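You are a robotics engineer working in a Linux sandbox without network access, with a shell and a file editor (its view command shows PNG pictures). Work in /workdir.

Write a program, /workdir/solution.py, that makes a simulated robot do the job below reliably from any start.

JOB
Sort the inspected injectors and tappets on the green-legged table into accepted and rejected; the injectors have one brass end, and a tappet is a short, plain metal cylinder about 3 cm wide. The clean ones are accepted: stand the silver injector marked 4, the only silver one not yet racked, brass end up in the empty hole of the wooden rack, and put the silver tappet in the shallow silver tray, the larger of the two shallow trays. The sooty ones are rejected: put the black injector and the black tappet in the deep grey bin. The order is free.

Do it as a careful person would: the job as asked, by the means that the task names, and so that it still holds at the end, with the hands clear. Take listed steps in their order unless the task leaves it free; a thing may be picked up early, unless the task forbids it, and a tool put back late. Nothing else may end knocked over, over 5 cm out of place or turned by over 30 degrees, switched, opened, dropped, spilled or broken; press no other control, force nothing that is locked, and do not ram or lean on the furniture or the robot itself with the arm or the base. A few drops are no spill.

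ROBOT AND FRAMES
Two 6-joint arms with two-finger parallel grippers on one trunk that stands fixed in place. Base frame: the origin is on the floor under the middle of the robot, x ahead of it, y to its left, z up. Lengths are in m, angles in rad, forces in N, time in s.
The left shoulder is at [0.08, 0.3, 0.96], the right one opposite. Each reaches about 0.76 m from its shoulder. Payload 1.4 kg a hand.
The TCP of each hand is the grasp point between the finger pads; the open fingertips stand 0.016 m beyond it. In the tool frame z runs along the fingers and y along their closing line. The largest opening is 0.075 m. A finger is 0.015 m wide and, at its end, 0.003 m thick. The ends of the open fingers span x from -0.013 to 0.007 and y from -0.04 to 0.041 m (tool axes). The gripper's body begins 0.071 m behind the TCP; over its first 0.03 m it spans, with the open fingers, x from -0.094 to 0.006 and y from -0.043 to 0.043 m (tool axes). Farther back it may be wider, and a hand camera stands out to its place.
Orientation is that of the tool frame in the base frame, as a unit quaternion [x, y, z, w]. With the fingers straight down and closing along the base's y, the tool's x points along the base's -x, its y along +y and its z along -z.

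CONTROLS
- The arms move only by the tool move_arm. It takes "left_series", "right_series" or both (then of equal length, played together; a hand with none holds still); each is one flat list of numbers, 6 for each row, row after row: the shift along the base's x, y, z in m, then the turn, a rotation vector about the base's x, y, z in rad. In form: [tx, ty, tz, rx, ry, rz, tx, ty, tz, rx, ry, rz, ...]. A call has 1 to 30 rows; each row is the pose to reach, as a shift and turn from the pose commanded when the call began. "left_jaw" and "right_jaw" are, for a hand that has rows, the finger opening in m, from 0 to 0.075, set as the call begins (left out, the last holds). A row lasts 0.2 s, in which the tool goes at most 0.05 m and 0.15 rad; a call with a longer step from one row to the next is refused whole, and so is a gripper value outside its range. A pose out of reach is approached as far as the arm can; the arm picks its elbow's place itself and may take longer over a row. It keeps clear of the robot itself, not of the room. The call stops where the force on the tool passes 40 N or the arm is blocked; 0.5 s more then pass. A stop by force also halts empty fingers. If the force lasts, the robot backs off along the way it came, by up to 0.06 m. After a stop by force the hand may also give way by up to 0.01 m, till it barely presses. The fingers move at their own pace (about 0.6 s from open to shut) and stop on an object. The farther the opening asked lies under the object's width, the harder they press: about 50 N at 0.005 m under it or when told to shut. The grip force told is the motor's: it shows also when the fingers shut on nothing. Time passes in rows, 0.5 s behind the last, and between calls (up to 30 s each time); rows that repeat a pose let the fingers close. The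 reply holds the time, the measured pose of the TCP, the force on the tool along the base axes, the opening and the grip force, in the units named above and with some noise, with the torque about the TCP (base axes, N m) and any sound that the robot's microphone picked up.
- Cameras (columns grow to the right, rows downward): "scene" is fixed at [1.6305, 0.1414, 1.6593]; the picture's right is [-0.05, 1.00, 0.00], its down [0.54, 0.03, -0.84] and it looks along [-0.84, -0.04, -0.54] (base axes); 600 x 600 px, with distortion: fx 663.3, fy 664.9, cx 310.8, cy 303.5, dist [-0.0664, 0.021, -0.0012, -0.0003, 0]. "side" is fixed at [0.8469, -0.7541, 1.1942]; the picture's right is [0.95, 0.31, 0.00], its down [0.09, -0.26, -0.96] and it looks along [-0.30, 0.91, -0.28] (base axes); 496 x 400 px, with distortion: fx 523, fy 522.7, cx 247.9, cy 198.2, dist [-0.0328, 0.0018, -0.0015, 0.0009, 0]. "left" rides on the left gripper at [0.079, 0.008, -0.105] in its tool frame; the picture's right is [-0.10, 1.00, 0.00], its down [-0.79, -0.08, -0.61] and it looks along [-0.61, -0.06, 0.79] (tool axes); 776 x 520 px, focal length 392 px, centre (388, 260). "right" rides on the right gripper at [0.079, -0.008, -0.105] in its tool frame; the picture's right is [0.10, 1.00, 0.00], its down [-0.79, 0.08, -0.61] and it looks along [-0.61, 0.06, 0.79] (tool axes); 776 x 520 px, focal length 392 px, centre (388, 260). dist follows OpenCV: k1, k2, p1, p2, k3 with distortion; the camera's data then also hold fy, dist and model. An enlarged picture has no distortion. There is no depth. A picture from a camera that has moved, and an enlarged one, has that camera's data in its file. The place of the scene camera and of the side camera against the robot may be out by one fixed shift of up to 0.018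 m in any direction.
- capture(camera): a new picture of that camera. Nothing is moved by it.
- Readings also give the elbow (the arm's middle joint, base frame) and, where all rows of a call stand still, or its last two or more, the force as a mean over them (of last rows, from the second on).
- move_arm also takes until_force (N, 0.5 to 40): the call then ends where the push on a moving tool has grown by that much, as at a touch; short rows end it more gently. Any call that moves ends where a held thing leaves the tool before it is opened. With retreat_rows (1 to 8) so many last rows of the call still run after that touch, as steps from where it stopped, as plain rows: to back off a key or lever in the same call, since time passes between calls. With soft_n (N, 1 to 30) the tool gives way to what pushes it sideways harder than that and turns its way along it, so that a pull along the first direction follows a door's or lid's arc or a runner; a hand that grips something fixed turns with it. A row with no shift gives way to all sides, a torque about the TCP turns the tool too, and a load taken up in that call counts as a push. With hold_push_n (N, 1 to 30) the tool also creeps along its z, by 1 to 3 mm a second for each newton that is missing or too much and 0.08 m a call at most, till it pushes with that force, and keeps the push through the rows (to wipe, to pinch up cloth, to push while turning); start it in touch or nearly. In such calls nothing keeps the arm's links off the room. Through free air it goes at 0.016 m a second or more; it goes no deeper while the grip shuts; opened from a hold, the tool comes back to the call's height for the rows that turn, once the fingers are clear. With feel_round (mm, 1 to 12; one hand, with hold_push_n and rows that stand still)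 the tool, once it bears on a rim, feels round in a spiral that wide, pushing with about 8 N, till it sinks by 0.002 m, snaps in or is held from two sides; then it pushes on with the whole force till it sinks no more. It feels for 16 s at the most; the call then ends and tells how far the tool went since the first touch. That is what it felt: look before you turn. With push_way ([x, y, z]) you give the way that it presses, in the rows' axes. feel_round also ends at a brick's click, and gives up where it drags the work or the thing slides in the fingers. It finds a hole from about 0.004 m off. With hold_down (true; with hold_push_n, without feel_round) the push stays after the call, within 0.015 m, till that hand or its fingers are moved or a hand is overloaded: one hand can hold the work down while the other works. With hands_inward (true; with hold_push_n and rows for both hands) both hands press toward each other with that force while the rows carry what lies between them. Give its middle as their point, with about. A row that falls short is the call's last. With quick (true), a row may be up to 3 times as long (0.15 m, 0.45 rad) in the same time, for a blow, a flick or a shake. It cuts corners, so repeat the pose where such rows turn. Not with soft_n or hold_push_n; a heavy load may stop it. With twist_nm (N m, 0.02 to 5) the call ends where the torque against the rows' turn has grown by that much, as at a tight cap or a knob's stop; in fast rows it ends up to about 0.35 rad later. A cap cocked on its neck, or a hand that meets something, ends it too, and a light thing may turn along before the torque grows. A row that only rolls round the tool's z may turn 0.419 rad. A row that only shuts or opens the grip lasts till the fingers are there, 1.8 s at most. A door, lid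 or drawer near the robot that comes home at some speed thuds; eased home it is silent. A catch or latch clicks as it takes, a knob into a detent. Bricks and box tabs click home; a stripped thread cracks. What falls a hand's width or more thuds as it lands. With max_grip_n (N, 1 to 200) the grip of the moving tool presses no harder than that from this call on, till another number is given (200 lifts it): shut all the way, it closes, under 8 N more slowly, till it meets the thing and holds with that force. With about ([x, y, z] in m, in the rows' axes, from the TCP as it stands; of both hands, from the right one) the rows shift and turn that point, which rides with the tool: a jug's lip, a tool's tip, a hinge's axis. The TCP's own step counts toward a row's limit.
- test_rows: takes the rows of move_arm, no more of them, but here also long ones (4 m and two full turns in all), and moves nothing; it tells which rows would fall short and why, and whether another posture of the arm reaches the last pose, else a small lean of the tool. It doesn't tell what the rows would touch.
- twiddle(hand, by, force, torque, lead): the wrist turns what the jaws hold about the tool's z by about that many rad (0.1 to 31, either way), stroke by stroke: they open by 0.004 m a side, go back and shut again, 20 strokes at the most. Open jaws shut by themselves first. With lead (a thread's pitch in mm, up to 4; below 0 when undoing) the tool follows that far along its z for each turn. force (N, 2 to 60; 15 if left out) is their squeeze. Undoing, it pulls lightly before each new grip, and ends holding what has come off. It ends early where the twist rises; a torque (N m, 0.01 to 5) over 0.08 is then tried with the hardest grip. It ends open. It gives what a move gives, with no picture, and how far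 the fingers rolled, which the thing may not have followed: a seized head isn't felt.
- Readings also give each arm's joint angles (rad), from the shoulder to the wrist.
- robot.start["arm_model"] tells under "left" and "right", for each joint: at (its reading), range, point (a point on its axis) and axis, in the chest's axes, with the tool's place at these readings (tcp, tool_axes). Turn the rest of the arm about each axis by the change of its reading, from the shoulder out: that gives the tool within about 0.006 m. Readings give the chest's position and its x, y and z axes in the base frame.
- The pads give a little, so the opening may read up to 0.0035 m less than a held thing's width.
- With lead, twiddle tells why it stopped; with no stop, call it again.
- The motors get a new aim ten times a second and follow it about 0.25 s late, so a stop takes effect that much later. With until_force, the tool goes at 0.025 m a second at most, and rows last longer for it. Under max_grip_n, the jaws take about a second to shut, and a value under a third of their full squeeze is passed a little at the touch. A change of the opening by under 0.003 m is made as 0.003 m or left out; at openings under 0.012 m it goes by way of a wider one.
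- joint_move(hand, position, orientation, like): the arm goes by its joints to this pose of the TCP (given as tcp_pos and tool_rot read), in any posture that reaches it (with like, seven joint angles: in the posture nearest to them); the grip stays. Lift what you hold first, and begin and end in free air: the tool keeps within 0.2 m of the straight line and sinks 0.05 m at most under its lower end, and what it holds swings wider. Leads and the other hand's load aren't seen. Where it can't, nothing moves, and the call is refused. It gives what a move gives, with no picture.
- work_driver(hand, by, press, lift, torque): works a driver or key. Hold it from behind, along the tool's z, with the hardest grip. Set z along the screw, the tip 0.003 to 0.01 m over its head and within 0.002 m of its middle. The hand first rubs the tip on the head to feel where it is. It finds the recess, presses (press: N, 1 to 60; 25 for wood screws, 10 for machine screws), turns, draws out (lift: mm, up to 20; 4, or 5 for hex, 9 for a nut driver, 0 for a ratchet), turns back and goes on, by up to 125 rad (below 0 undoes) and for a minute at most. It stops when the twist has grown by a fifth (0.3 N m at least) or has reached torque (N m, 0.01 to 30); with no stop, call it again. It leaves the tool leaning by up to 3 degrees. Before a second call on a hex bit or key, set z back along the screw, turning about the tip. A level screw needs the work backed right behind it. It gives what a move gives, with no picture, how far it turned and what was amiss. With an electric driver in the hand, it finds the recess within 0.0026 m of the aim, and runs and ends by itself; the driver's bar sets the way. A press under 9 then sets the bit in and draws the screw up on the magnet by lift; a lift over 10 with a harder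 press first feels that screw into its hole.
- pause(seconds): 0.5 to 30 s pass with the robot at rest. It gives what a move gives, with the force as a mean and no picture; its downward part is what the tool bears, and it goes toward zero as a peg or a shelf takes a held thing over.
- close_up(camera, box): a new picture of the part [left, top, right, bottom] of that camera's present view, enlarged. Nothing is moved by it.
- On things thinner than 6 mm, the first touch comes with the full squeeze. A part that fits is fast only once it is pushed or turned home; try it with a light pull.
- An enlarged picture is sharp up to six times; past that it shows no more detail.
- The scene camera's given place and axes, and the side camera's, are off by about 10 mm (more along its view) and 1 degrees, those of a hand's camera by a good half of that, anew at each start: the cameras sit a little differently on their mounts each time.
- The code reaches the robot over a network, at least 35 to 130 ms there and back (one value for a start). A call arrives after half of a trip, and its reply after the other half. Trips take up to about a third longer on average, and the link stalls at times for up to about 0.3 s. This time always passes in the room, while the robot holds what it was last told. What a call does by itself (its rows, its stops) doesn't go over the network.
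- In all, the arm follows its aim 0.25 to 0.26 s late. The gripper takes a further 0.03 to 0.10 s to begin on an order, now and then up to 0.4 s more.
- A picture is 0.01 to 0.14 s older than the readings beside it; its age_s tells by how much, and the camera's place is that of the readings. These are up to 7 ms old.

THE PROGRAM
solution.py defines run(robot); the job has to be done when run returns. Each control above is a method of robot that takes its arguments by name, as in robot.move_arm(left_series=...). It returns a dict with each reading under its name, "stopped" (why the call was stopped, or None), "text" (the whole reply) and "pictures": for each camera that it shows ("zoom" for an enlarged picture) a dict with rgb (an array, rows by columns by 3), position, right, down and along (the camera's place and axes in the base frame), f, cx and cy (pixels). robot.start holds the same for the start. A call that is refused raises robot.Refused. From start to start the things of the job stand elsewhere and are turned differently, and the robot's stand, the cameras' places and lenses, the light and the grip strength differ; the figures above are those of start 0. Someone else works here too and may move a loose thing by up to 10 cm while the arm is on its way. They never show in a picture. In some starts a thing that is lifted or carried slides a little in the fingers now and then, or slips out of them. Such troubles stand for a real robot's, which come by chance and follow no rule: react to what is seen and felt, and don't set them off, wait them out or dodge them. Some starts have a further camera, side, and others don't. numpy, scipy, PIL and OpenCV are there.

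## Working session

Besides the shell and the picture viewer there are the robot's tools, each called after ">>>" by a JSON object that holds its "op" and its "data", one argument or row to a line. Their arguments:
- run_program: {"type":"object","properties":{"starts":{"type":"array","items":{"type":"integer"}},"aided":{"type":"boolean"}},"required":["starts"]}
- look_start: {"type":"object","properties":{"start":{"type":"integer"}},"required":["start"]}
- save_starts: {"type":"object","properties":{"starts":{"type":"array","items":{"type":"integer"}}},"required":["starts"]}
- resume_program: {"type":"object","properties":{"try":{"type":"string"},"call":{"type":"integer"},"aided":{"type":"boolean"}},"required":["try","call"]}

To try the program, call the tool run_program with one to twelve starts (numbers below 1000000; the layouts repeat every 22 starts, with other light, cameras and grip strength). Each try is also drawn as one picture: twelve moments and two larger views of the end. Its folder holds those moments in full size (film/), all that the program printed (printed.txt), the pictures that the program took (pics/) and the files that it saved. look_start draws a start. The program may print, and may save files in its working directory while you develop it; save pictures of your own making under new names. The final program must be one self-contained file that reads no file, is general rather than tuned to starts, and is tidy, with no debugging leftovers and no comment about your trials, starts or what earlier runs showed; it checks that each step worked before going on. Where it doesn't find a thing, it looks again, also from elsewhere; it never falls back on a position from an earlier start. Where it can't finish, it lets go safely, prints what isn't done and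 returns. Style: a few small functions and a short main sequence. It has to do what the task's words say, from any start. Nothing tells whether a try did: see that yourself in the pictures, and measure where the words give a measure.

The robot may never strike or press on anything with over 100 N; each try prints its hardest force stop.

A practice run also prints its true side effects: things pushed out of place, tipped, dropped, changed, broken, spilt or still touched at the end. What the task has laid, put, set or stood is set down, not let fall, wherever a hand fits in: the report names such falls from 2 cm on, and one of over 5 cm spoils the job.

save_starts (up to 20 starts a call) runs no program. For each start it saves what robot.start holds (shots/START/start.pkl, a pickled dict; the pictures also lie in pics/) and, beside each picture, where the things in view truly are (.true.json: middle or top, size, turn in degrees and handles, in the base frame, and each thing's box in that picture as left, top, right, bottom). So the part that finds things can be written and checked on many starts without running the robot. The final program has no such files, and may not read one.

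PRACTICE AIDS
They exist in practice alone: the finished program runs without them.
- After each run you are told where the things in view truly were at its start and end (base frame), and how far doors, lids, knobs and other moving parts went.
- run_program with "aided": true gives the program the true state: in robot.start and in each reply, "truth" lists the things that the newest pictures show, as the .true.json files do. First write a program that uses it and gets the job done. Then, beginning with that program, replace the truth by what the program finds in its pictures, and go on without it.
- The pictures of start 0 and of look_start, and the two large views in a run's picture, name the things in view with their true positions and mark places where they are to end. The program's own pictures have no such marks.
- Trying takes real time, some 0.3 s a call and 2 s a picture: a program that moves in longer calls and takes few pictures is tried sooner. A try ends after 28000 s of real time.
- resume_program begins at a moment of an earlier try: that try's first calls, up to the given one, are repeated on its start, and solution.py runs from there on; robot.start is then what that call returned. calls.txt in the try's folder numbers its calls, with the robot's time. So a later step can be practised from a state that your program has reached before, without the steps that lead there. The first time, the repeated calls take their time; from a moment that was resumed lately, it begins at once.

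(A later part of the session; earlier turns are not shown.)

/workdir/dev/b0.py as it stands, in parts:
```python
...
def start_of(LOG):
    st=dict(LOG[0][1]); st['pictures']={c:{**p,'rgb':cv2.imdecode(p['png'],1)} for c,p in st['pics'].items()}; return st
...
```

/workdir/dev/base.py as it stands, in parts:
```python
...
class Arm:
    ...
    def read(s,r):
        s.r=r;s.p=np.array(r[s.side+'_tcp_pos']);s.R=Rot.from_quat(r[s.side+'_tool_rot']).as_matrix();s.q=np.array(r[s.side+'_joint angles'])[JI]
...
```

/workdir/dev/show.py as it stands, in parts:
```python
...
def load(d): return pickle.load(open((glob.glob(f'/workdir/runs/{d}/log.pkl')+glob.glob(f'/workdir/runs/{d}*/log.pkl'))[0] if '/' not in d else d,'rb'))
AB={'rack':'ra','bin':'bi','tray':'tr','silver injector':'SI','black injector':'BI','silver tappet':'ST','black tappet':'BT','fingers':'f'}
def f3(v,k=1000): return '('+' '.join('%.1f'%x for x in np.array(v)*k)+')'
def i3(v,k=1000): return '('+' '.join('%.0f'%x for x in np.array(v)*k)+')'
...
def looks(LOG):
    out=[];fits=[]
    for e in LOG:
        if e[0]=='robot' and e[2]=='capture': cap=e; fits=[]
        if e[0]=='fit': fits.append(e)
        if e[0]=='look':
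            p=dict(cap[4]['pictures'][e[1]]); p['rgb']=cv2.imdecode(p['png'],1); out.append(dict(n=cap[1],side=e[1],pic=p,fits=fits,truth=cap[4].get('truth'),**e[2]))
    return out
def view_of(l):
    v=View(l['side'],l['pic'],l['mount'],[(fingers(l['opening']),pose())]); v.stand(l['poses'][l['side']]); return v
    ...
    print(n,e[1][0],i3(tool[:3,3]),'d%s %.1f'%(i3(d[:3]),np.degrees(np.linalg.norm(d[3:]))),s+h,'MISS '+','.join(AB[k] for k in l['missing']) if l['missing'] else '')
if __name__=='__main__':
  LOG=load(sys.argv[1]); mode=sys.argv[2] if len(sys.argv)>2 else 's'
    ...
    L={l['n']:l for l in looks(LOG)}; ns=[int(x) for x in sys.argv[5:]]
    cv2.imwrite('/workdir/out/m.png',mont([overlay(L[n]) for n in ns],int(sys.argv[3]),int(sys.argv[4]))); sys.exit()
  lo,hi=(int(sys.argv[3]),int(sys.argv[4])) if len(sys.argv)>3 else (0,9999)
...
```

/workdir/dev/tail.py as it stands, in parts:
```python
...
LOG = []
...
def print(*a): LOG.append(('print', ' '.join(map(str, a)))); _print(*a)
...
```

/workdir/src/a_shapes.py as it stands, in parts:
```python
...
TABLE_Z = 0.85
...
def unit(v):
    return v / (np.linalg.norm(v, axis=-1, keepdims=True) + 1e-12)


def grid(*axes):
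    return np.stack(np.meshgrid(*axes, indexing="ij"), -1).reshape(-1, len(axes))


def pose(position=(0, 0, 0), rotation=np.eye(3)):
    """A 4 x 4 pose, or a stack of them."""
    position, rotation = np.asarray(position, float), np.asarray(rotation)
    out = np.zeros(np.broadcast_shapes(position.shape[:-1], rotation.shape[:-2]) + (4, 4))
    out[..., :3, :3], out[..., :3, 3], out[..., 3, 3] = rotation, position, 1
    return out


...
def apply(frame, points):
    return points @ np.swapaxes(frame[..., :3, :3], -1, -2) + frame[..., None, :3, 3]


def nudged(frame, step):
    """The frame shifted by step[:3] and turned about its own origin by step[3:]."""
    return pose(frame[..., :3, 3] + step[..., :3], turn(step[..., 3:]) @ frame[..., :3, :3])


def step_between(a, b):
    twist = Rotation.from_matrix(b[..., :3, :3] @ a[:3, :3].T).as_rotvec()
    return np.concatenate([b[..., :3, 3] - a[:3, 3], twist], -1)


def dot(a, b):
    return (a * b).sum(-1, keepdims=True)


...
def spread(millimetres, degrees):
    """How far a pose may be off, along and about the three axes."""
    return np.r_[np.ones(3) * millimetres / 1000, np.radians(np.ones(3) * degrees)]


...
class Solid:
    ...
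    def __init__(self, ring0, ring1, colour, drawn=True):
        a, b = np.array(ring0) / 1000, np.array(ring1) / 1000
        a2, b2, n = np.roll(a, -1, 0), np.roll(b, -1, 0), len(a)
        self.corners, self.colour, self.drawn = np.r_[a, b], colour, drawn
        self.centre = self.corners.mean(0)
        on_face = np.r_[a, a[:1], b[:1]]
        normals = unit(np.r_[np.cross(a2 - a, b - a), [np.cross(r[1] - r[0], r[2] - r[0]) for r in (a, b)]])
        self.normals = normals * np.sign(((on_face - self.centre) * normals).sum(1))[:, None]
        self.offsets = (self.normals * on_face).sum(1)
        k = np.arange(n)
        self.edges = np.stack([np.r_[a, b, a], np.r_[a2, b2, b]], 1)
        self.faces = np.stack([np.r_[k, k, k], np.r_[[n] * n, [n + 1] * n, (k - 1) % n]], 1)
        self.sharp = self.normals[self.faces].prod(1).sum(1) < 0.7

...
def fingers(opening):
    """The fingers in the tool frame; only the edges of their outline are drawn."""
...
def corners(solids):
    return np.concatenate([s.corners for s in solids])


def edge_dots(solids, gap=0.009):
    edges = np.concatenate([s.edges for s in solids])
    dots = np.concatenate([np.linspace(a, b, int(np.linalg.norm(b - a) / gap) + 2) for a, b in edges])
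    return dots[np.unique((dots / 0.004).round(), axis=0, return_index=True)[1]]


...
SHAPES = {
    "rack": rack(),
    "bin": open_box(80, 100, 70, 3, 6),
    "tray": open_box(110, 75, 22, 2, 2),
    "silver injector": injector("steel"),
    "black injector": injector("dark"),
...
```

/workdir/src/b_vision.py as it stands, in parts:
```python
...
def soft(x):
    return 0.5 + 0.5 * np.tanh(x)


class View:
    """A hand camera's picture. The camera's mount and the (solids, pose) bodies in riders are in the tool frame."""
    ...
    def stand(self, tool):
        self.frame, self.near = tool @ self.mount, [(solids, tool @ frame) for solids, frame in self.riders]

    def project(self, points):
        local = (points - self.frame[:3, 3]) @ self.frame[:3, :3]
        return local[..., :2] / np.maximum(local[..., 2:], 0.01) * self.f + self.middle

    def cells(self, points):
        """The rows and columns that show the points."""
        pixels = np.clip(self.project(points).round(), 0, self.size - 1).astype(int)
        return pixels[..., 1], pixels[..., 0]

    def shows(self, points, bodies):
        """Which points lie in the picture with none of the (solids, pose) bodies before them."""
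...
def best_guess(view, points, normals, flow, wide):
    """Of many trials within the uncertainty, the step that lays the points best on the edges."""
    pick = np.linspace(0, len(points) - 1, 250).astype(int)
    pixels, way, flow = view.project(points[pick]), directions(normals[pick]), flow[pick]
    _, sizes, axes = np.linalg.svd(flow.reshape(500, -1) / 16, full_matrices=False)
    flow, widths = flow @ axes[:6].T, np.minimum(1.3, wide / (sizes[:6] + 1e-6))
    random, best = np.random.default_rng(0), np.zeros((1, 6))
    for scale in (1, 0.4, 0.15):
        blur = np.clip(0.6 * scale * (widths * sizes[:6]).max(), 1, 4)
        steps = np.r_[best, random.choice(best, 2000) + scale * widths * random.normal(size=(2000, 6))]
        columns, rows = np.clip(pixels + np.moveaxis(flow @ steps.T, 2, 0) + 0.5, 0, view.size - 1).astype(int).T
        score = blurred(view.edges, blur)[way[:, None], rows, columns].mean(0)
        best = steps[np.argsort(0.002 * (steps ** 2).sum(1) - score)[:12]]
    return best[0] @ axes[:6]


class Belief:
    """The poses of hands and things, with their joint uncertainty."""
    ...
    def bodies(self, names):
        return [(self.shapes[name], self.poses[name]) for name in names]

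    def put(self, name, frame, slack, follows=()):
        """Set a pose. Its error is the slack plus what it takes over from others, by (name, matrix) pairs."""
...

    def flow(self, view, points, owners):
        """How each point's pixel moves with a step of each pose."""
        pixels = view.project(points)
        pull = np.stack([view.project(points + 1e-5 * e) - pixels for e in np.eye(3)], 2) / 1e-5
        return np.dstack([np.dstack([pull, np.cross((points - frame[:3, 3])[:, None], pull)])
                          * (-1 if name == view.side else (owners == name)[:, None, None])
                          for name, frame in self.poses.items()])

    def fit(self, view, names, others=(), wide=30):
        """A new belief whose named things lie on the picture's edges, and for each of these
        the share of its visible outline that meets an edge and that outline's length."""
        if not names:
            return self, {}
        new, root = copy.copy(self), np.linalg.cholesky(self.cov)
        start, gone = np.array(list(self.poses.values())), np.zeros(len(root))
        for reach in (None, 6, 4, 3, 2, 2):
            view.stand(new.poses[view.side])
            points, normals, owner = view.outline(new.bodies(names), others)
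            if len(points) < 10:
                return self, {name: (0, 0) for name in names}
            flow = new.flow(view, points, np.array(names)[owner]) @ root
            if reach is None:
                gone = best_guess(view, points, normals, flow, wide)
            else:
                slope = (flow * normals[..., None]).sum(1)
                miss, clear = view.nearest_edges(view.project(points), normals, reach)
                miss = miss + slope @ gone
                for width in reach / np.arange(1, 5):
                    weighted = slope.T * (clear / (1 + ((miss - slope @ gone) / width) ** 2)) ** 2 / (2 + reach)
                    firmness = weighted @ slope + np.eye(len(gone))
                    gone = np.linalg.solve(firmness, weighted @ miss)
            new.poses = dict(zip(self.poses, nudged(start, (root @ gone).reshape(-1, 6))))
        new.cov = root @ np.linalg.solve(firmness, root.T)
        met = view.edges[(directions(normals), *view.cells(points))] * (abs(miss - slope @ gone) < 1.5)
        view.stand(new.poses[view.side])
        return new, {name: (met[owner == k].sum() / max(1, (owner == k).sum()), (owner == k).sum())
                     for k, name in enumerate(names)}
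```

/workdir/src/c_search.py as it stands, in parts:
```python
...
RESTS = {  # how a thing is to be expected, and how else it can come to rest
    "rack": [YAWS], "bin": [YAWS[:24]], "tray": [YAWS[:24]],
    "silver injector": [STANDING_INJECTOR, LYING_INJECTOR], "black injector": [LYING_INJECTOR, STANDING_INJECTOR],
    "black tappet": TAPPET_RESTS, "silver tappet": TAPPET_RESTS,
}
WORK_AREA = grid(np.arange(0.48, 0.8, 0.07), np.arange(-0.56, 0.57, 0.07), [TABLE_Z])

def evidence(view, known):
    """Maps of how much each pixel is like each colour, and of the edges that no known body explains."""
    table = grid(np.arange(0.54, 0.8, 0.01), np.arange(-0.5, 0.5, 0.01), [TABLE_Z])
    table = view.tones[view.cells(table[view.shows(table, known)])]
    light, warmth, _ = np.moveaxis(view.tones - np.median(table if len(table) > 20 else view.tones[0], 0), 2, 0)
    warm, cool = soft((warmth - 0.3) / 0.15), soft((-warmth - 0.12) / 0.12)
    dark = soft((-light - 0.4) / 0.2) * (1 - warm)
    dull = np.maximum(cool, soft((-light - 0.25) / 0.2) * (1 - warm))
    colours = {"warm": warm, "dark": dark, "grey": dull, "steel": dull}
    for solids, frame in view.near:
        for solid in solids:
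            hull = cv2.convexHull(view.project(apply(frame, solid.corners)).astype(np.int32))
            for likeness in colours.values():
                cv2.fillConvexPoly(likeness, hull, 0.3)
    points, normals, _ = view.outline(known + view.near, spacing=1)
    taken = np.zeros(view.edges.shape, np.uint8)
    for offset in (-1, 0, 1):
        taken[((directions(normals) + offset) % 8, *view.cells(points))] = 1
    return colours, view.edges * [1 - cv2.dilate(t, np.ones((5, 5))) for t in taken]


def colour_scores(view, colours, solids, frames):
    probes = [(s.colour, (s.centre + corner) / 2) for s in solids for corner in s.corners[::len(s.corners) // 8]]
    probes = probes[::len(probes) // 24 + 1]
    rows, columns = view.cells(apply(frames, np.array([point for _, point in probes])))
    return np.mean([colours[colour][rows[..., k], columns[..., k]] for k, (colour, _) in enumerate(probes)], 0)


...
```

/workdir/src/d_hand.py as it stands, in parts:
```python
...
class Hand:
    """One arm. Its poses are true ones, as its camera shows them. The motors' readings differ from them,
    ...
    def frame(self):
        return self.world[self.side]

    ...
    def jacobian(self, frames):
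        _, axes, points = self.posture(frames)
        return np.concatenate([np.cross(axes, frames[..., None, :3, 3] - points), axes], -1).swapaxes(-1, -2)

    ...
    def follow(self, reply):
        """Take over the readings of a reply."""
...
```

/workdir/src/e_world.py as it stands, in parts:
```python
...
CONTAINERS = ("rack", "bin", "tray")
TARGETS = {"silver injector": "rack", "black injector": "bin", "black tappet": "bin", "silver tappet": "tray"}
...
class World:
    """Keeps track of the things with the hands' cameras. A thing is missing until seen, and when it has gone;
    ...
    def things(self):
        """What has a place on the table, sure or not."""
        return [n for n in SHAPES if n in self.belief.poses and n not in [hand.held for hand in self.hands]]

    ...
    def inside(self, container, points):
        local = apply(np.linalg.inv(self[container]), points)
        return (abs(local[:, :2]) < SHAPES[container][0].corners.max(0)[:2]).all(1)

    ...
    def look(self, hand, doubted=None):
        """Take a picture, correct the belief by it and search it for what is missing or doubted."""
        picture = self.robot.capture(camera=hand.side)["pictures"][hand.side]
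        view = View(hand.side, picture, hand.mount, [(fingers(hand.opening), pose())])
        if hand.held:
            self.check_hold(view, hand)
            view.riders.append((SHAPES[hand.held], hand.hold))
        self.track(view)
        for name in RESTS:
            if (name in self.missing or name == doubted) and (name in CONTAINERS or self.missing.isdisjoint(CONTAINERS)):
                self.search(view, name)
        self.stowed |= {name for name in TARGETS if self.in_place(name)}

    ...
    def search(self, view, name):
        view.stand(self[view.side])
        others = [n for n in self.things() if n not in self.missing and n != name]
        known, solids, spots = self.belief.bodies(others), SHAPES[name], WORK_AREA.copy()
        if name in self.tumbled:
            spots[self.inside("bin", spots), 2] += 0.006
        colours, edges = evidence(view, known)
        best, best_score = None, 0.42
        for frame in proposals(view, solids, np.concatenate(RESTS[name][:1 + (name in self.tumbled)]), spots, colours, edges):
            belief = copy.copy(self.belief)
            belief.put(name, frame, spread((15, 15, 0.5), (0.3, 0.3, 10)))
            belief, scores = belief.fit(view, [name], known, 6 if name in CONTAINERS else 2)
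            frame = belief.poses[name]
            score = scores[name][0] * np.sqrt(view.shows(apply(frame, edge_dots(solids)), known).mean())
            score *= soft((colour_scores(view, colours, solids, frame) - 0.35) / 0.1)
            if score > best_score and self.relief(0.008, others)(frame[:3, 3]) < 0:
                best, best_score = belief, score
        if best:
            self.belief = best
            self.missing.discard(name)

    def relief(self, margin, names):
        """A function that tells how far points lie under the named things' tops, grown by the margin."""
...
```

```bash
cd /workdir && cat > dev/b1.py <<'E'
"containers from the prior alone"
from show import *
from multiprocessing import Pool
BENCH=pickle.load(open('/workdir/out/bench.pkl','rb'))
def fresh(x):
    W=World.__new__(World); W.belief=Belief(SHAPES); W.missing,W.tumbled,W.stowed=set(SHAPES),set(),set()
    h=Hand.__new__(Hand); h.world=W; h.side=x['side']; h.sign=1 if h.side=='left' else -1; h.base=np.array([.06,.3*h.sign,.96]); h.joints=h.side+' joints'; h.held=h.hold=None
    h.mount,h.opening,h.reading=x['mount'],x['opening'],x['reading']; W.hands=[h]
    W.belief.put(h.joints,pose(),np.array([0.02,0.025,0.03,0.045,0.045,0.045])); W.belief.put(h.side,h.reading,spread(3,1),[(h.joints,h.jacobian(h.reading))])
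    v=View(h.side,{**x['pic'],'rgb':cv2.imdecode(x['pic']['png'],1)},h.mount,[(fingers(h.opening),pose())]); return W,h,v
def pxerr(v,x,name,tool,F):
    c=corners(SHAPES[name]); v.stand(tool); a=v.project(apply(F,c)); v.stand(x['tool']); b=v.project(apply(x['T'][name],c))
    k=((b>0)&(b<v.size)).all(1)
    return np.linalg.norm(a[None]-b[k,None],axis=2).min(1).mean() if k.sum()>3 else 99
def one(x):
    out=[]
    for name in CONTAINERS:
        W,h,v=fresh(x); t=time.time(); sc=W.search(v,name); v.stand(x['tool'])
        vis=v.shows(apply(x['T'][name],edge_dots(SHAPES[name])),[]).mean()
        out.append((name,vis,sc,pxerr(v,x,name,h.frame,W[name]) if name in W.belief.poses else -1,np.degrees(np.linalg.norm(step_between(h.frame,x['tool'])[3:])),time.time()-t))
    return out
if __name__=='__main__':
    X=[x for x in BENCH if x['k']<2]; R=Pool(2).map(one,X)
    for j,name in enumerate(CONTAINERS):
        r=[(x,o[j]) for x,o in zip(X,R)]; good=[o[2] for x,o in r if 0<=o[3]<3]
        print(name,'good',len(good),'of',sum(o[1]>.7 for x,o in r),'scores',i3(np.percentile(good,[0,10,50]),100),'t%.1f'%np.mean([o[5] for x,o in r]),'rot err',np.percentile([o[4] for x,o in r if 0<=o[3]<3],[50,90,100]))
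        print('  wrong',' '.join('%d%s%d:v%d/s%d/%dpx'%(x['s'],x['side'][0],x['k'],o[1]*100,o[2]*100,o[3]) for x,o in r if o[3]>=3))
        print('  missed',' '.join('%d%s%d:v%d'%(x['s'],x['side'][0],x['k'],o[1]*100) for x,o in r if o[3]<0 and o[1]>.7))
E
python - <<'E'
def sub(path, old, new, count=1):
    s=open(path).read(); assert old in s,(path,old); open(path,'w').write(s.replace(old,new,count))
sub('/workdir/src/e_world.py','''            self.missing.discard(name)
''','''            self.missing.discard(name)
        return best_score
''')
E
time python dev/b1.py; sed -i 's/belief.put(name, frame, spread((15, 15, 0.5), (0.3, 0.3, 10)))/belief.put(name, frame, spread((150, 150, 0.3), (0.2, 0.2, 15)))/' src/e_world.py; python dev/b1.py
```

```text
rack good 36 of 45 scores (44 50 58) t2.6 rot err [2.2 4.2 6.4]
  wrong 
  missed 12r0:v96 13r1:v74 15r1:v86 15l1:v71 19r1:v70 2r0:v98 2r1:v72 2l1:v72 8l0:v99
bin good 28 of 48 scores (52 54 60) t2.4 rot err [1.7 3.5 6.4]
  wrong 12r1:v85/s54/18px 12l1:v83/s46/236px 14l0:v96/s47/5px 15l1:v93/s43/18px 19l0:v100/s46/231px 2r1:v87/s55/18px 5l1:v85/s43/251px 9l1:v85/s58/216px
  missed 12l0:v98 14l1:v88 15l0:v100 17l0:v100 19r0:v98 19r1:v100 19l1:v100 2r0:v99 5l0:v94 7l0:v100 8l0:v85 8l1:v74
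tray good 23 of 31 scores (47 54 66) t2.2 rot err [2.  3.6 5.2]
  wrong 12r0:v88/s51/13px 12l0:v100/s69/9px 12r1:v72/s49/173px 12l1:v93/s73/6px 14r0:v88/s56/6px 14l0:v100/s65/8px 15l0:v56/s44/12px 2r0:v55/s46/10px 2l0:v73/s55/8px 2l1:v87/s67/5px 5r0:v59/s52/235px 5r1:v47/s59/220px 7l0:v77/s56/14px 8l0:v98/s69/7px 8l1:v75/s62/6px 9r1:v58/s50/152px
  missed 14r1:v75 9r0:v80
rack good 38 of 45 scores (44 51 59) t2.6 rot err [2.  4.8 6.4]
  wrong 19r1:v70/s45/5px
  missed 12r0:v96 15l1:v71 2r0:v98 2r1:v72 2l1:v72 8l0:v99
bin good 30 of 48 scores (52 54 61) t2.5 rot err [2.  4.  6.7]
  wrong 12r0:v99/s52/22px 12l1:v83/s46/236px 14l1:v88/s44/18px 15l1:v93/s47/261px 19l0:v100/s48/231px 19l1:v100/s56/217px 5l1:v85/s55/254px 9l1:v85/s59/216px
  missed 12l0:v98 15l0:v100 17l0:v100 19r0:v98 19r1:v100 2r0:v99 5l0:v94 7l0:v100 8l0:v85 8l1:v74
tray good 26 of 31 scores (43 52 66) t2.2 rot err [2.2 4.  4.6]
  wrong 12r0:v88/s52/13px 12l0:v100/s68/9px 12r1:v72/s50/173px 14r0:v88/s59/6px 14r1:v75/s54/12px 14l1:v88/s75/8px 15l0:v56/s49/10px 19r1:v80/s52/11px 2r0:v55/s54/8px 2l0:v73/s55/8px 5r1:v47/s59/220px 7l0:v77/s59/12px 8l0:v98/s68/7px 8l1:v75/s62/6px 9r1:v58/s51/152px
  missed 9r0:v80
real	2m58.523s
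user	5m47.969s
sys	0m2.406s
```

```bash
cd /workdir
sed -n '/def search/,/def relief/p' src/e_world.py; sed -n '/^def proposals/,$p' src/c_search.py; ls out | head -30
```

```text
    def search(self, view, name):
        view.stand(self[view.side])
        others = [n for n in self.things() if n not in self.missing and n != name]
        known, solids, spots = self.belief.bodies(others), SHAPES[name], WORK_AREA.copy()
        if name in self.tumbled:
            spots[self.inside("bin", spots), 2] += 0.006
        colours, edges = evidence(view, known)
        best, best_score = None, 0.42
        for frame in proposals(view, solids, np.concatenate(RESTS[name][:1 + (name in self.tumbled)]), spots, colours, edges):
            belief = copy.copy(self.belief)
            belief.put(name, frame, spread((150, 150, 0.3), (0.2, 0.2, 15)))
            belief, scores = belief.fit(view, [name], known, 6 if name in CONTAINERS else 2)
            frame = belief.poses[name]
            score = scores[name][0] * np.sqrt(view.shows(apply(frame, edge_dots(solids)), known).mean())
            score *= soft((colour_scores(view, colours, solids, frame) - 0.35) / 0.1)
            if score > best_score and self.relief(0.008, others)(frame[:3, 3]) < 0:
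                best, best_score = belief, score
        if best:
            self.belief = best
            self.missing.discard(name)
        return best_score

    def relief(self, margin, names):
def proposals(view, solids, rests, spots, colours, edges):
    """The poses round the spots at which the shape's colours and edges best meet the picture."""
    large = np.ptp(solids[0].corners) > 0.1
    steps = np.arange(-0.035, 0.035, 0.005 if large else 0.0025)
    shifts, edges, found = grid(steps, steps, [0]), blurred(edges, 3 if large else 1.6), []
    pixels, distance = view.project(spots), np.linalg.norm(spots - view.frame[:3, 3], axis=1)
    plain = distance < min(0.9 if large else 0.62, (view.frame[2, 3] - TABLE_Z) / 0.28)
    for spot, rest in itertools.product(spots[plain & ((pixels > -150) & (pixels < view.size + 150)).all(1)], rests):
        frame = pose(spot) @ rest
        colour = colour_scores(view, colours, solids, pose(frame[:3, 3] + shifts, frame[:3, :3]))
        likely = colour > 0.55
        points, normals, _ = view.outline([(solids, frame)], spacing=9 if large else 4) if likely.any() else ([], 0, 0)
        if len(points) > 8:
            score = colour[likely] * edges[(directions(normals), *view.cells(points + shifts[likely, None]))].mean(1)
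            found.append((score.max(), pose(shifts[likely][score.argmax()]) @ frame))
    return [frame for _, frame in sorted(found, key=lambda f: -f[0])[:6]]
bench.pkl
fitted.pkl
keep_solution.py
m.png
m0.png
m1.png
m2.png
tab.txt
tc.pkl
```

```bash
cd /workdir && cat > dev/b2.py <<'E'
"colour statistics of the parts"
from b1 import *
import collections
def stats(x):
    W,h,v=fresh(x); v.stand(x['tool']); T=x['T']; out=[]
    known=[(SHAPES[n],T[n]) for n in T]
    table=grid(np.arange(0.54,0.8,0.01),np.arange(-0.5,0.5,0.01),[TABLE_Z]); tb=np.median(v.tones[v.cells(table[v.shows(table,known)])],0)
    for n in TARGETS:
        oth=[(SHAPES[m],T[m]) for m in T if m!=n]
        if v.shows(apply(T[n],edge_dots(SHAPES[n])),oth).mean()<.9 or np.linalg.norm(T[n][:3,3]-v.frame[:3,3])>.6: continue
        S=SHAPES[n][1:3] if 'inj' in n else SHAPES[n]; M=np.zeros(v.tones.shape[:2],np.uint8)
        for s in S: cv2.fillConvexPoly(M,cv2.convexHull(v.project(apply(T[n],s.corners)).round().astype(np.int32)),1)
        M=cv2.erode(M,np.ones((3,3))); t=v.tones[M>0]-tb; f=np.median(v.tones[v.cells(apply(x['tool'],np.array([s.centre for s in fingers(x['opening'])])))],0)-tb
        out.append((n,x['s'],t[:,0].mean(),*np.percentile(t[:,0],[15,50,85]),t[:,1].mean(),f[0]))
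    return out
if __name__=='__main__':
    R=sum(Pool(2).map(stats,BENCH),[]); np.set_printoptions(precision=2)
    for n in TARGETS:
        a=np.array([r[2:] for r in R if r[0]==n]); print(n,len(a))
        for j,k in enumerate(('mean','p15','p50','p85','warm')): print('   ',k,np.percentile(a[:,j],[0,5,50,95,100]))
    for s in sorted({r[1] for r in R}): print(s,' | '.join(AB[n]+' '+' '.join('%.2f'%r[5] for r in R if r[0]==n and r[1]==s) for n in ('silver tappet','black tappet')))
E
python dev/b2.py
```

```text
silver injector 59
    mean [-0.88 -0.8  -0.65 -0.46 -0.37]
    p15 [-1.11 -1.08 -0.84 -0.66 -0.56]
    p50 [-0.92 -0.82 -0.71 -0.57 -0.46]
    p85 [-0.68 -0.65 -0.4  -0.1  -0.04]
    warm [-0.03 -0.02  0.05  0.12  0.18]
black injector 49
    mean [-1.01 -0.92 -0.75 -0.53 -0.43]
    p15 [-1.34 -1.3  -1.05 -0.8  -0.72]
    p50 [-1.   -0.87 -0.73 -0.5  -0.42]
    p85 [-0.7  -0.67 -0.4  -0.27 -0.13]
    warm [-0.3  -0.27 -0.21  0.01  0.02]
black tappet 32
    mean [-0.89 -0.87 -0.77 -0.69 -0.65]
    p15 [-1.29 -1.18 -1.12 -1.04 -1.02]
    p50 [-1.13 -0.91 -0.71 -0.54 -0.49]
    p85 [-0.64 -0.61 -0.5  -0.35 -0.35]
    warm [-0.25 -0.24 -0.21 -0.16 -0.15]
silver tappet 56
    mean [-0.51 -0.47 -0.25 -0.11 -0.08]
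    p15 [-0.96 -0.89 -0.79 -0.63 -0.62]
    p50 [-0.53 -0.42 -0.21  0.19  0.27]
    p85 [-0.26 -0.23  0.22  0.46  0.54]
    warm [-0.23 -0.21 -0.16 -0.1  -0.08]
2 ST 0.37 -0.03 0.54 -0.14 -0.05 0.25 | BT -0.52 -0.35 -0.47
5 ST 0.28 0.43 0.03 -0.22 0.36 0.29 | BT -0.45 -0.45 -0.45
7 ST 0.33 0.13 0.29 | BT -0.49 -0.43 -0.48 -0.35
8 ST 0.20 0.32 0.12 0.20 0.20 | BT -0.58 -0.43
9 ST 0.33 0.50 0.27 | BT -0.56 -0.54
10 ST 0.26 0.25 0.03 | BT -0.50 -0.49 -0.51
12 ST 0.27 -0.06 0.12 0.21 | BT -0.52 -0.53 -0.41
13 ST 0.42 0.13 0.53 0.26 -0.10 0.20 | BT -0.63
14 ST 0.30 0.15 0.19 | BT -0.50 -0.38 -0.56
15 ST 0.39 -0.18 0.45 -0.26 -0.10 -0.08 | BT -0.58 -0.51 -0.49
17 ST 0.22 -0.26 0.30 -0.23 -0.14 0.39 -0.14 | BT -0.64
19 ST 0.30 0.28 0.04 0.26 | BT -0.60 -0.53 -0.35 -0.60
```

```bash
cd /workdir && cat > dev/b3.py <<'E'
"shine: brightness corrected for how far a face looks upward"
from b1 import *
def probes(S):
    P=[];N=[];A=[]
    for s in S:
        n=len(s.corners)//2; a,b=s.corners[:n],s.corners[n:]; a2,b2=np.roll(a,-1,0),np.roll(b,-1,0)
        if s.colour=='warm': continue
        P+=[(a+a2+b+b2)/4]; N+=[s.normals[:n]]; A+=[np.linalg.norm(np.cross(a2-a,b-a),axis=1)]
        for r,k in((a,n),(b,n+1)):
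            c=r.mean(0); P+=[.6*r+.4*c]; N+=[np.tile(s.normals[k],(n,1))]; A+=[np.linalg.norm(np.cross(r-c,np.roll(r,-1,0)-c),axis=1)/2]
    return map(np.concatenate,(P,N,A))
def measure(v,T,n,known):
    table=grid(np.arange(0.54,0.8,0.01),np.arange(-0.5,0.5,0.01),[TABLE_Z]); tb=v.tones[v.cells(table[v.shows(table,known)])]
    if len(tb)<20: return None
    tb=np.median(tb,0); P,N,A=probes(SHAPES[n][1:3] if 'inj' in n else SHAPES[n]); P=apply(T[n],P); N=N@T[n][:3,:3].T; e=unit(v.frame[:3,3]-P); c=(N*e).sum(1); w=A*np.maximum(c,0)*v.shows(P,known)
    if w.sum()<3e-4: return None
    L=v.tones[v.cells(P)][:,0]-tb[0]; refl=2*c[:,None]*N-e
    return np.average(L,weights=w),np.average(N[:,2],weights=w),np.average(refl[:,2]>0,weights=w),np.average(e[:,2],weights=w),abs(T[n][2,2])>.7
def stats(x):
    W,h,v=fresh(x); v.stand(x['tool']); T=x['T']; known=[(SHAPES[n],T[n]) for n in T]
    return [(n,x['s'],m) for n in TARGETS for m in [measure(v,T,n,known)] if m and np.linalg.norm(T[n][:3,3]-v.frame[:3,3])<.6]
def fromrun(d):
    out=[]
    for l in looks(load(d)):
        v=view_of(l); T={n:F for n,F in l['poses'].items() if n in SHAPES and n!=l['held']}; known=[(SHAPES[n],T[n]) for n in T]; sc=([f[2] for f in l['fits'] if len(f[2])>1]+[{}])[0]
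        for n in TARGETS:
            if n in T and sc.get(n,(0,0))[0]>.45 and sc[n][1]>90 and T[n][0,3]<.66 and v.frame[2,3]>.92:
                m=measure(v,T,n,known)
                if m: out.append((n,d,m))
    return out
if __name__=='__main__':
    p=Pool(2); R=sum(p.map(stats,BENCH),[]); R2=sum(p.map(fromrun,['008_start0','008_start1','008_start4','008_start6']),[]); np.set_printoptions(precision=2)
    for tag,RR in(('far',R),('near',R2)):
      for n in TARGETS:
       for up in (1,0):
        a=np.array([r[2] for r in RR if r[0]==n and r[2][4]==up])
        if len(a): print(tag,AB[n],'up' if up else 'lying',len(a),'L',np.percentile(a[:,0],[0,50,100]),'nz',np.percentile(a[:,1],[0,50,100]),'L-.7nz',np.percentile(a[:,0]-.7*a[:,1],[0,5,50,95,100]))
E
python dev/b3.py
```

```text
far SI up 75 L [-0.89 -0.66 -0.29] nz [0.   0.2  0.81] L-.7nz [-1.06 -0.97 -0.8  -0.58 -0.5 ]
far BI lying 61 L [-1.08 -0.76 -0.46] nz [0.33 0.55 0.92] L-.7nz [-1.44 -1.38 -1.14 -1.01 -0.86]
far BT up 36 L [-0.88 -0.76 -0.61] nz [0.28 0.47 0.87] L-.7nz [-1.21 -1.19 -1.09 -1.   -0.97]
far ST up 58 L [-0.52 -0.24  0.07] nz [0.34 0.45 0.82] L-.7nz [-0.86 -0.81 -0.57 -0.39 -0.32]
near SI up 5 L [-0.89 -0.62 -0.57] nz [-0.    0.15  0.22] L-.7nz [-0.99 -0.97 -0.72 -0.62 -0.62]
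near BI lying 8 L [-0.95 -0.77 -0.52] nz [0.26 0.57 0.58] L-.7nz [-1.25 -1.24 -1.12 -0.97 -0.93]
near BT up 8 L [-0.94 -0.78 -0.65] nz [0.23 0.33 0.35] L-.7nz [-1.18 -1.17 -1.01 -0.89 -0.88]
near ST up 23 L [-0.66 -0.26 -0.06] nz [0.1  0.34 0.49] L-.7nz [-0.85 -0.81 -0.44 -0.3  -0.28]
```

```bash
cd /workdir && python - <<'E'
def sub(path, old, new, count=1):
    s=open(path).read(); assert old in s,(path,old); open(path,'w').write(s.replace(old,new,count))
A='src/a_shapes.py'
sub(A,'''        on_face = np.r_[a, a[:1], b[:1]]
        normals = unit(np.r_[np.cross(a2 - a, b - a), [np.cross(r[1] - r[0], r[2] - r[0]) for r in (a, b)]])
        self.normals = normals * np.sign(((on_face - self.centre) * normals).sum(1))[:, None]
        self.offsets = (self.normals * on_face).sum(1)
''','''        self.middles = np.r_[(a + a2 + b + b2) / 4, [a.mean(0), b.mean(0)]]
        areas = np.r_[np.cross(b2 - a, b - a2), [np.cross(a, a2).sum(0), np.cross(b, b2).sum(0)]] / 2
        self.areas = areas * np.sign(dot(self.middles - self.centre, areas))
        self.normals = unit(self.areas)
        self.offsets = (self.normals * self.middles).sum(1)
''')
B='src/b_vision.py'
sub(B,'''    for scale in (1, 0.4, 0.15):
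        blur = np.clip(0.6 * scale * (widths * sizes[:6]).max(), 1, 4)
        steps = np.r_[best, random.choice(best, 2000) + scale * widths * random.normal(size=(2000, 6))]
''','''    for scale in (1, 0.35, 0.12):
        span = scale * (widths * sizes[:6]).max()
        blur, count = np.clip(0.6 * span, 1, 4.5), int(np.clip(400 * span, 1500, 16000))
        steps = np.r_[best, random.choice(best, count) + scale * widths * random.normal(size=(count, 6))]
''')
sub(B,'others=(), wide=30):','others=(), wide=45):')
sub(B,'''    def flow(self''','''    def variants(self, view):
        """This belief and, while the camera's tilt is unsure, others with the tilts that it may well have."""
        tilt = np.concatenate([np.r_[0, 0, 0, view.frame[:3, 0]] * (name == view.side) for name in self.poses])
        variance, options = tilt @ self.cov @ tilt, []
        for angle in np.radians([0, -3.2, 3.2, -6.4, 6.4]):
            if angle ** 2 < 5 * variance:
                options.append(copy.copy(self))
                steps = (self.cov @ tilt * angle / variance).reshape(-1, 6)
                options[-1].poses = dict(zip(self.poses, nudged(np.array(list(self.poses.values())), steps)))
        return options

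    def flow(self''')
C='src/c_search.py'
sub(C,'''colours = {"warm": warm, "dark": dark, "grey": dull, "steel": dull}''','''colours = {"warm": warm, "dark": dark, "grey": dull, "steel": dull, "light": light.copy()}''')
sub(C,'''def proposals(''','''def shine(view, colours, solids, frame):
    """Above 0 for a clean part, below for a sooty one; faces that look up mirror the ceiling and are allowed for."""
    metal = [s for s in solids if s.colour != "warm"]
    points = apply(frame, np.concatenate([s.middles for s in metal]))
    areas = np.concatenate([s.areas for s in metal]) @ frame[:3, :3].T
    weights = np.maximum(dot(areas, unit(view.frame[:3, 3] - points))[:, 0], 0) * view.shows(points, [(solids, frame)])
    return np.average(colours["light"][view.cells(points)] - 0.7 * unit(areas)[:, 2], weights=weights + 1e-12) + 0.9


def proposals(''')
E='src/e_world.py'
s=open(E).read(); a=s.index('    def search('); b=s.index('    def relief(')
s=s[:a]+'''    def search(self, view, name):
        """Fit the likeliest places of a thing in the picture and take the best, if it is good enough."""
        view.stand(self[view.side])
        others = [n for n in self.things() if n not in self.missing and n != name]
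        known, solids, spots = self.belief.bodies(others), SHAPES[name], WORK_AREA.copy()
        if name in self.tumbled and "bin" in others:
            spots[self.inside("bin", spots), 2] += 0.006
        colours, edges = evidence(view, known)
        rests, taken = np.concatenate(RESTS[name][:1 + (name in self.tumbled)]), self.relief(0.008, others)
        has_double = any(other != name and other.split()[-1] == name.split()[-1] for other in self.missing)
        best, best_score = None, 0.42
        for start in self.belief.variants(view):
            view.stand(start.poses[view.side])
            for frame in proposals(view, solids, rests, spots, colours, edges):
                belief = copy.copy(start)
                belief.put(name, frame, spread((100, 100, 0.3), (0.2, 0.2, 15)))
                belief, scores = belief.fit(view, [name], known, 6 if name in CONTAINERS else 2)
                frame = belief.poses[name]
                score = scores[name][0] * np.sqrt(view.shows(apply(frame, edge_dots(solids)), known).mean())
                score *= soft((colour_scores(view, colours, solids, frame) - 0.35) / 0.1)
                if has_double and shine(view, colours, solids, frame) * (1 if "silver" in name else -1) < 0.05:
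                    continue
                if score > best_score and taken(frame[:3, 3]) < 0:
                    best, best_score = belief, score
        if best:
            self.belief = best
            self.missing.discard(name)
        return best_score

'''+s[b:]
s=s.replace('''            if (name in self.missing or name == doubted) and (name in CONTAINERS or self.missing.isdisjoint(CONTAINERS)):
                self.search(view, name)
''','''            steady = name == "rack" or len(self.belief.variants(view)) == 1
            due = name in (*CONTAINERS, *self.tumbled) or self.missing.isdisjoint(CONTAINERS)
            if (name in self.missing or name == doubted) and steady and due:
                self.search(view, name)
''')
open(E,'w').write(s)
E
cat > dev/b4.py <<'E'
"the survey sequence on the bench pictures"
from b1 import *
from b0 import start_of
def one(s):
    X=[x for x in BENCH if x['s']==s]; LOG=load('009_start%d'%s); st=start_of(LOG); txt=[]; t0=time.time()
    class R:
        start=st
        def capture(s,camera): return {'pictures':{camera:s.pic}}
    r=R(); W=World(r); H={h.side:h for h in W.hands}; it=iter(X); s0=World.search; found=[]
    def search(w,v,name):
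        was=name in w.missing; sc=s0(w,v,name)
        if was and name not in w.missing:
            e=pxerr(v,x,name,w[v.side],w[name]); v.stand(w[v.side]); found.append('%s%d%s'%(AB[name],sc*100,'' if e<2.5 else '!!%dpx'%e))
    World.search=search
    for e in LOG:
        if e[0]!='robot': continue
        if e[2]=='move_arm': H['left' if 'left_series' in e[3] else 'right'].follow(e[4])
        if e[2]=='capture':
            x=next(it); r.pic={**x['pic'],'rgb':cv2.imdecode(x['pic']['png'],1)}; before=set(W.missing); found.clear(); W.look(H[x['side']])
            txt.append(x['side'][0]+'['+' '.join(found+['-'+AB[n] for n in W.missing-before])+']')
    World.search=s0
    G=x['T']['rack']@np.linalg.inv(W['rack']) if 'rack' in W.things() else pose()
    err=max(np.linalg.norm((G@W[n])[:3,3]-x['T'][n][:3,3]) for n in W.things())*1000
    return '%2d '%s+''.join(txt)+' maxerr %.0f'%err+(' MISSING '+str(W.missing) if W.missing else '')+' %ds'%(time.time()-t0)
if __name__=='__main__':
    for o in Pool(2).imap(one,[int(a) for a in sys.argv[1:]] or sorted({x['s'] for x in BENCH})): print(o,flush=True)
E
time python dev/b4.py
```

```text
 2 r[ra54 bi65 tr53 SI63 BI43 ST66]l[]r[BT82]l[]r[]l[]r[]l[] maxerr 3 26s
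 5 r[ra58 bi60 tr52 SI46 ST64]l[]r[BI51 BT78]l[]r[]l[]r[]l[] maxerr 3 31s
 7 r[ra60 bi64 tr55 SI43]l[]r[BI61 BT77]l[ST66]r[]l[]r[]l[] maxerr 2 34s
 8 r[ra58 bi71 tr62 SI66]l[BI48 ST59]r[BT86]l[]r[]l[]r[]l[ST65] maxerr 6 30s
 9 r[ra53 bi66 tr61 SI53]l[]r[BI56 BT83]l[ST72]r[]l[]r[]l[] maxerr 4 34s
10 r[ra55 bi66 tr63 SI61]l[BI61 ST53]r[BT83]l[]r[]l[]r[]l[] maxerr 3 28s
12 r[ra46 bi64 tr51 SI45 BI58]l[]r[BT83]l[ST67]r[]l[]r[]l[] maxerr 4 27s
13 r[ra58 bi62 tr45 SI55 ST54]l[BI64]r[BT82]l[]r[]l[]r[]l[] maxerr 3 28s
14 r[ra58 bi70 tr60 SI65 BI42 BT57]l[]r[]l[ST64]r[]l[]r[]l[] maxerr 2 27s
15 r[ra58 bi63 tr47 SI62 ST69]l[BI52]r[BT79]l[]r[]l[]r[]l[] maxerr 3 30s
17 r[ra54 bi63]l[tr50 BI56 BT66!!99px]r[SI44 ST60!!423px]l[]r[]l[]r[]l[] maxerr 442 28s
19 r[ra57 bi59 tr66 SI45 BI46 BT86]l[ST71]r[]l[]r[]l[]r[]l[] maxerr 6 25s
real	3m0.648s
user	5m49.463s
sys	0m2.876s
```

```bash
cd /workdir
cat > dev/b3.py <<'E'
from b1 import *
def stats(x):
    W,h,v=fresh(x); v.stand(x['tool']); T=x['T']; known=[(SHAPES[n],T[n]) for n in T]; c,_=evidence(v,known[:0]+[(SHAPES[n],T[n]) for n in CONTAINERS]); out=[]
    for n in TARGETS:
        vis=v.shows(apply(T[n],edge_dots(SHAPES[n])),[(SHAPES[m],T[m]) for m in T if m!=n]).mean()
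        if vis>.6 and np.linalg.norm(T[n][:3,3]-v.frame[:3,3])<.65: out.append((n,'%d%s%d'%(x['s'],x['side'][0],x['k']),shine(v,c,SHAPES[n],T[n])))
    return out
if __name__=='__main__':
    R=sum(Pool(2).map(stats,BENCH),[]); np.set_printoptions(precision=2)
    for n in TARGETS:
        r=sorted([r for r in R if r[0]==n],key=lambda r:r[2]*(1 if 'silver' in n else -1)); print(AB[n],len(r),np.percentile([a[2] for a in r],[0,10,50,90,100]),'worst',' '.join('%s:%.2f'%a[1:] for a in r[:6]))
    print([(AB[r[0]],r[1],round(r[2],2)) for r in R if r[1].startswith('17') and 'tappet' in r[0]])
    x=[x for x in BENCH if (x['s'],x['side'],x['k'])==(17,'left',0)][0]; cv2.imwrite('out/m.png',cv2.imdecode(x['pic']['png'],1)[:300,:,::-1])
E
python dev/b3.py
```

```text
SI 66 [-0.04  0.05  0.18  0.27  0.39] worst 13l3:-0.04 17l0:-0.03 17r0:-0.01 5l3:0.02 8l0:0.04 17r2:0.04
BI 60 [-0.5  -0.36 -0.23 -0.13 -0.1 ] worst 19r2:-0.10 2r3:-0.11 10r2:-0.12 17r3:-0.12 9r1:-0.12 19l0:-0.12
BT 36 [-0.27 -0.25 -0.18 -0.11 -0.09] worst 19r2:-0.09 2r2:-0.10 17r3:-0.10 2r3:-0.11 12r3:-0.12 2l3:-0.12
ST 60 [0.05 0.13 0.35 0.5  0.65] worst 17l0:0.05 15l0:0.10 15l1:0.10 9l2:0.11 17l1:0.11 17l3:0.12
[('ST', '17r0', np.float64(0.3)), ('ST', '17l0', np.float64(0.05)), ('BT', '17r1', np.float64(-0.27)), ('ST', '17r1', np.float64(0.38)), ('ST', '17l1', np.float64(0.11)), ('ST', '17l2', np.float64(0.17)), ('BT', '17r3', np.float64(-0.1)), ('ST', '17r3', np.float64(0.47)), ('BT', '17l3', np.float64(-0.15)), ('ST', '17l3', np.float64(0.12))]
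```

View /workdir/out/m.png

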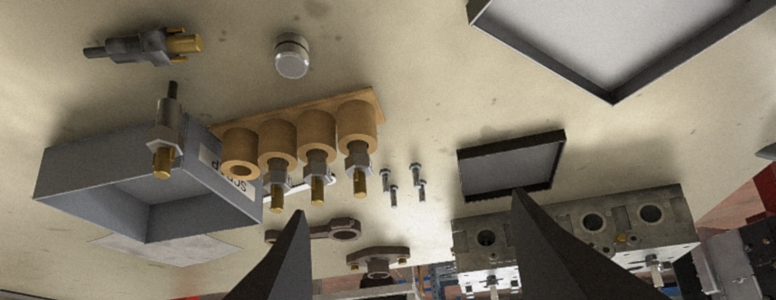

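```bash
cd /workdir && cat > dev/b5.py <<'E'
from b1 import *
def stats(x):
    W,h,v=fresh(x); v.stand(x['tool']); T=x['T']; known=[(SHAPES[n],T[n]) for n in T]; out=[]
    table=grid(np.arange(0.54,0.8,0.01),np.arange(-0.5,0.5,0.01),[TABLE_Z]); table=table[v.shows(table,known)]; tb=v.tones[v.cells(table)][:,0]
    for n in TARGETS:
        vis=v.shows(apply(T[n],edge_dots(SHAPES[n])),[(SHAPES[m],T[m]) for m in T if m!=n]).mean(); F=T[n]
        if vis>.6 and np.linalg.norm(F[:3,3]-v.frame[:3,3])<.65:
            metal=[s for s in SHAPES[n] if s.colour!='warm']; P=apply(F,np.concatenate([s.middles for s in metal])); A=np.concatenate([s.areas for s in metal])@F[:3,:3].T
            w=np.maximum(dot(A,unit(v.frame[:3,3]-P))[:,0],0)*v.shows(P,[(SHAPES[n],F)]); L=v.tones[v.cells(P)][:,0]; nz=unit(A)[:,2]
            d=np.linalg.norm(table-F[:3,3],axis=1); refs=[np.median(tb),np.percentile(tb,25),np.percentile(tb,10),np.median(tb[np.argsort(d)[:150]]),np.median(v.tones[:200,:,0]),4.9]
            out.append((n,[np.average(L-.7*nz,weights=w*ww)-r for ww in(1,.2+np.maximum(nz,0)) for r in refs]))
    return out
if __name__=='__main__':
    R=sum(Pool(2).map(stats,BENCH),[]); np.set_printoptions(precision=2)
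    G={n:np.array([r[1] for r in R if r[0]==n]) for n in TARGETS}
    for j in range(12): print(j,' '.join('%s %.2f..%.2f sd%.2f'%(AB[n],G[n][:,j].min(),G[n][:,j].max(),G[n][:,j].std()) for n in TARGETS),'gapT %.2f gapI %.2f'%(G['silver tappet'][:,j].min()-G['black tappet'][:,j].max(),G['silver injector'][:,j].min()-G['black injector'][:,j].max()))
E
python dev/b5.py
```

```text
0 SI -0.94..-0.52 sd0.09 BI -1.44..-1.01 sd0.10 BT -1.20..-1.00 sd0.05 ST -0.86..-0.28 sd0.14 gapT 0.14 gapI 0.07
1 SI -0.75..-0.38 sd0.08 BI -1.13..-0.74 sd0.09 BT -1.07..-0.75 sd0.07 ST -0.59..-0.10 sd0.11 gapT 0.16 gapI -0.01
2 SI -0.58..-0.18 sd0.07 BI -0.88..-0.52 sd0.09 BT -0.83..-0.50 sd0.07 ST -0.45..0.08 sd0.12 gapT 0.05 gapI -0.06
3 SI -0.93..-0.34 sd0.17 BI -1.30..-0.67 sd0.14 BT -1.19..-0.91 sd0.06 ST -0.79..-0.42 sd0.10 gapT 0.12 gapI -0.26
4 SI -0.77..-0.07 sd0.19 BI -1.20..-0.53 sd0.20 BT -1.10..-0.36 sd0.24 ST -0.65..0.30 sd0.25 gapT -0.30 gapI -0.24
5 SI -0.82..-0.39 sd0.09 BI -1.28..-0.73 sd0.10 BT -1.14..-0.79 sd0.09 ST -0.72..-0.13 sd0.14 gapT 0.07 gapI -0.09
6 SI -0.94..-0.52 sd0.09 BI -1.52..-1.04 sd0.11 BT -1.29..-1.00 sd0.07 ST -0.98..-0.23 sd0.19 gapT 0.02 gapI 0.09
7 SI -0.75..-0.38 sd0.08 BI -1.21..-0.74 sd0.09 BT -1.14..-0.71 sd0.10 ST -0.72..-0.05 sd0.17 gapT -0.01 gapI -0.02
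8 SI -0.58..-0.18 sd0.07 BI -0.96..-0.52 sd0.09 BT -0.91..-0.46 sd0.10 ST -0.58..0.16 sd0.19 gapT -0.12 gapI -0.06
9 SI -0.93..-0.34 sd0.17 BI -1.31..-0.71 sd0.14 BT -1.16..-1.02 sd0.04 ST -0.70..-0.34 sd0.08 gapT 0.32 gapI -0.22
10 SI -0.77..-0.07 sd0.19 BI -1.24..-0.56 sd0.20 BT -1.20..-0.32 sd0.26 ST -0.78..0.35 sd0.29 gapT -0.46 gapI -0.21
11 SI -0.82..-0.39 sd0.09 BI -1.35..-0.74 sd0.11 BT -1.24..-0.75 sd0.12 ST -0.81..-0.05 sd0.20 gapT -0.05 gapI -0.07
```

```bash
cd /workdir && python - <<'E'
def sub(path, old, new, count=1):
    s=open(path).read(); assert old in s,(path,old); open(path,'w').write(s.replace(old,new,count))
C='src/c_search.py'
sub(C,''', "light": light.copy()}''','}')
sub(C,'''def evidence(view, known):
    """Maps of how much each pixel is like each colour, and of the edges that no known body explains."""
    table = grid(np.arange(0.54, 0.8, 0.01), np.arange(-0.5, 0.5, 0.01), [TABLE_Z])
    table = view.tones[view.cells(table[view.shows(table, known)])]
    light, warmth, _ = np.moveaxis(view.tones - np.median(table if len(table) > 20 else view.tones[0], 0), 2, 0)
''','''def table_tone(view, known, near=(0, 0, 0), count=None):
    """The tone of the bare table in the picture: of all of it, or of so many spots nearest to a point."""
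    spots = grid(np.arange(0.54, 0.8, 0.01), np.arange(-0.5, 0.5, 0.01), [TABLE_Z])
    spots = spots[view.shows(spots, known)]
    spots = spots[np.argsort(np.linalg.norm(spots - near, axis=1))[:count]]
    return np.median(view.tones[view.cells(spots)] if len(spots) > 20 else view.tones[0], 0)


def evidence(view, known):
    """Maps of how much each pixel is like each colour, and of the edges that no known body explains."""
    light, warmth, _ = np.moveaxis(view.tones - table_tone(view, known), 2, 0)
''')
s=open(C).read(); a=s.index('def shine('); b=s.index('def proposals(')
s=s[:a]+'''def shine(view, known, solids, frame):
    """Above 0 for a clean part, below for a sooty one. Faces that look up mirror the ceiling and tell the most."""
    metal = [s for s in solids if s.colour != "warm"]
    points = apply(frame, np.concatenate([s.middles for s in metal]))
    areas = np.concatenate([s.areas for s in metal]) @ frame[:3, :3].T
    upward, shown = unit(areas)[:, 2], np.maximum(dot(areas, unit(view.frame[:3, 3] - points))[:, 0], 0)
    weights = shown * (0.2 + np.maximum(upward, 0)) * view.shows(points, [*known, (solids, frame)])
    light = view.tones[view.cells(points)][:, 0] - table_tone(view, known, frame[:3, 3], 150)[0]
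    return np.average(light - 0.7 * upward, weights=weights + 1e-12) + 0.86


'''+s[b:]
open(C,'w').write(s)
sub('src/e_world.py','shine(view, colours, solids, frame)','shine(view, known, solids, frame)')
E
python dev/b4.py 17 15 13 5
```

```text
17 r[ra54 bi63]l[tr50 BI56 ST62]r[SI44 BT84]l[]r[]l[]r[]l[] maxerr 2 26s
15 r[ra58 bi63 tr47 SI50 ST69]l[BI53]r[BT78]l[]r[]l[]r[]l[] maxerr 2 28s
13 r[ra58 bi62 tr45 SI55 ST54]l[BI64]r[BT82]l[]r[]l[]r[]l[] maxerr 3 27s
 5 r[ra58 bi60 tr52 SI46 ST64]l[]r[BI51 BT78]l[]r[]l[]r[]l[] maxerr 3 29s
```

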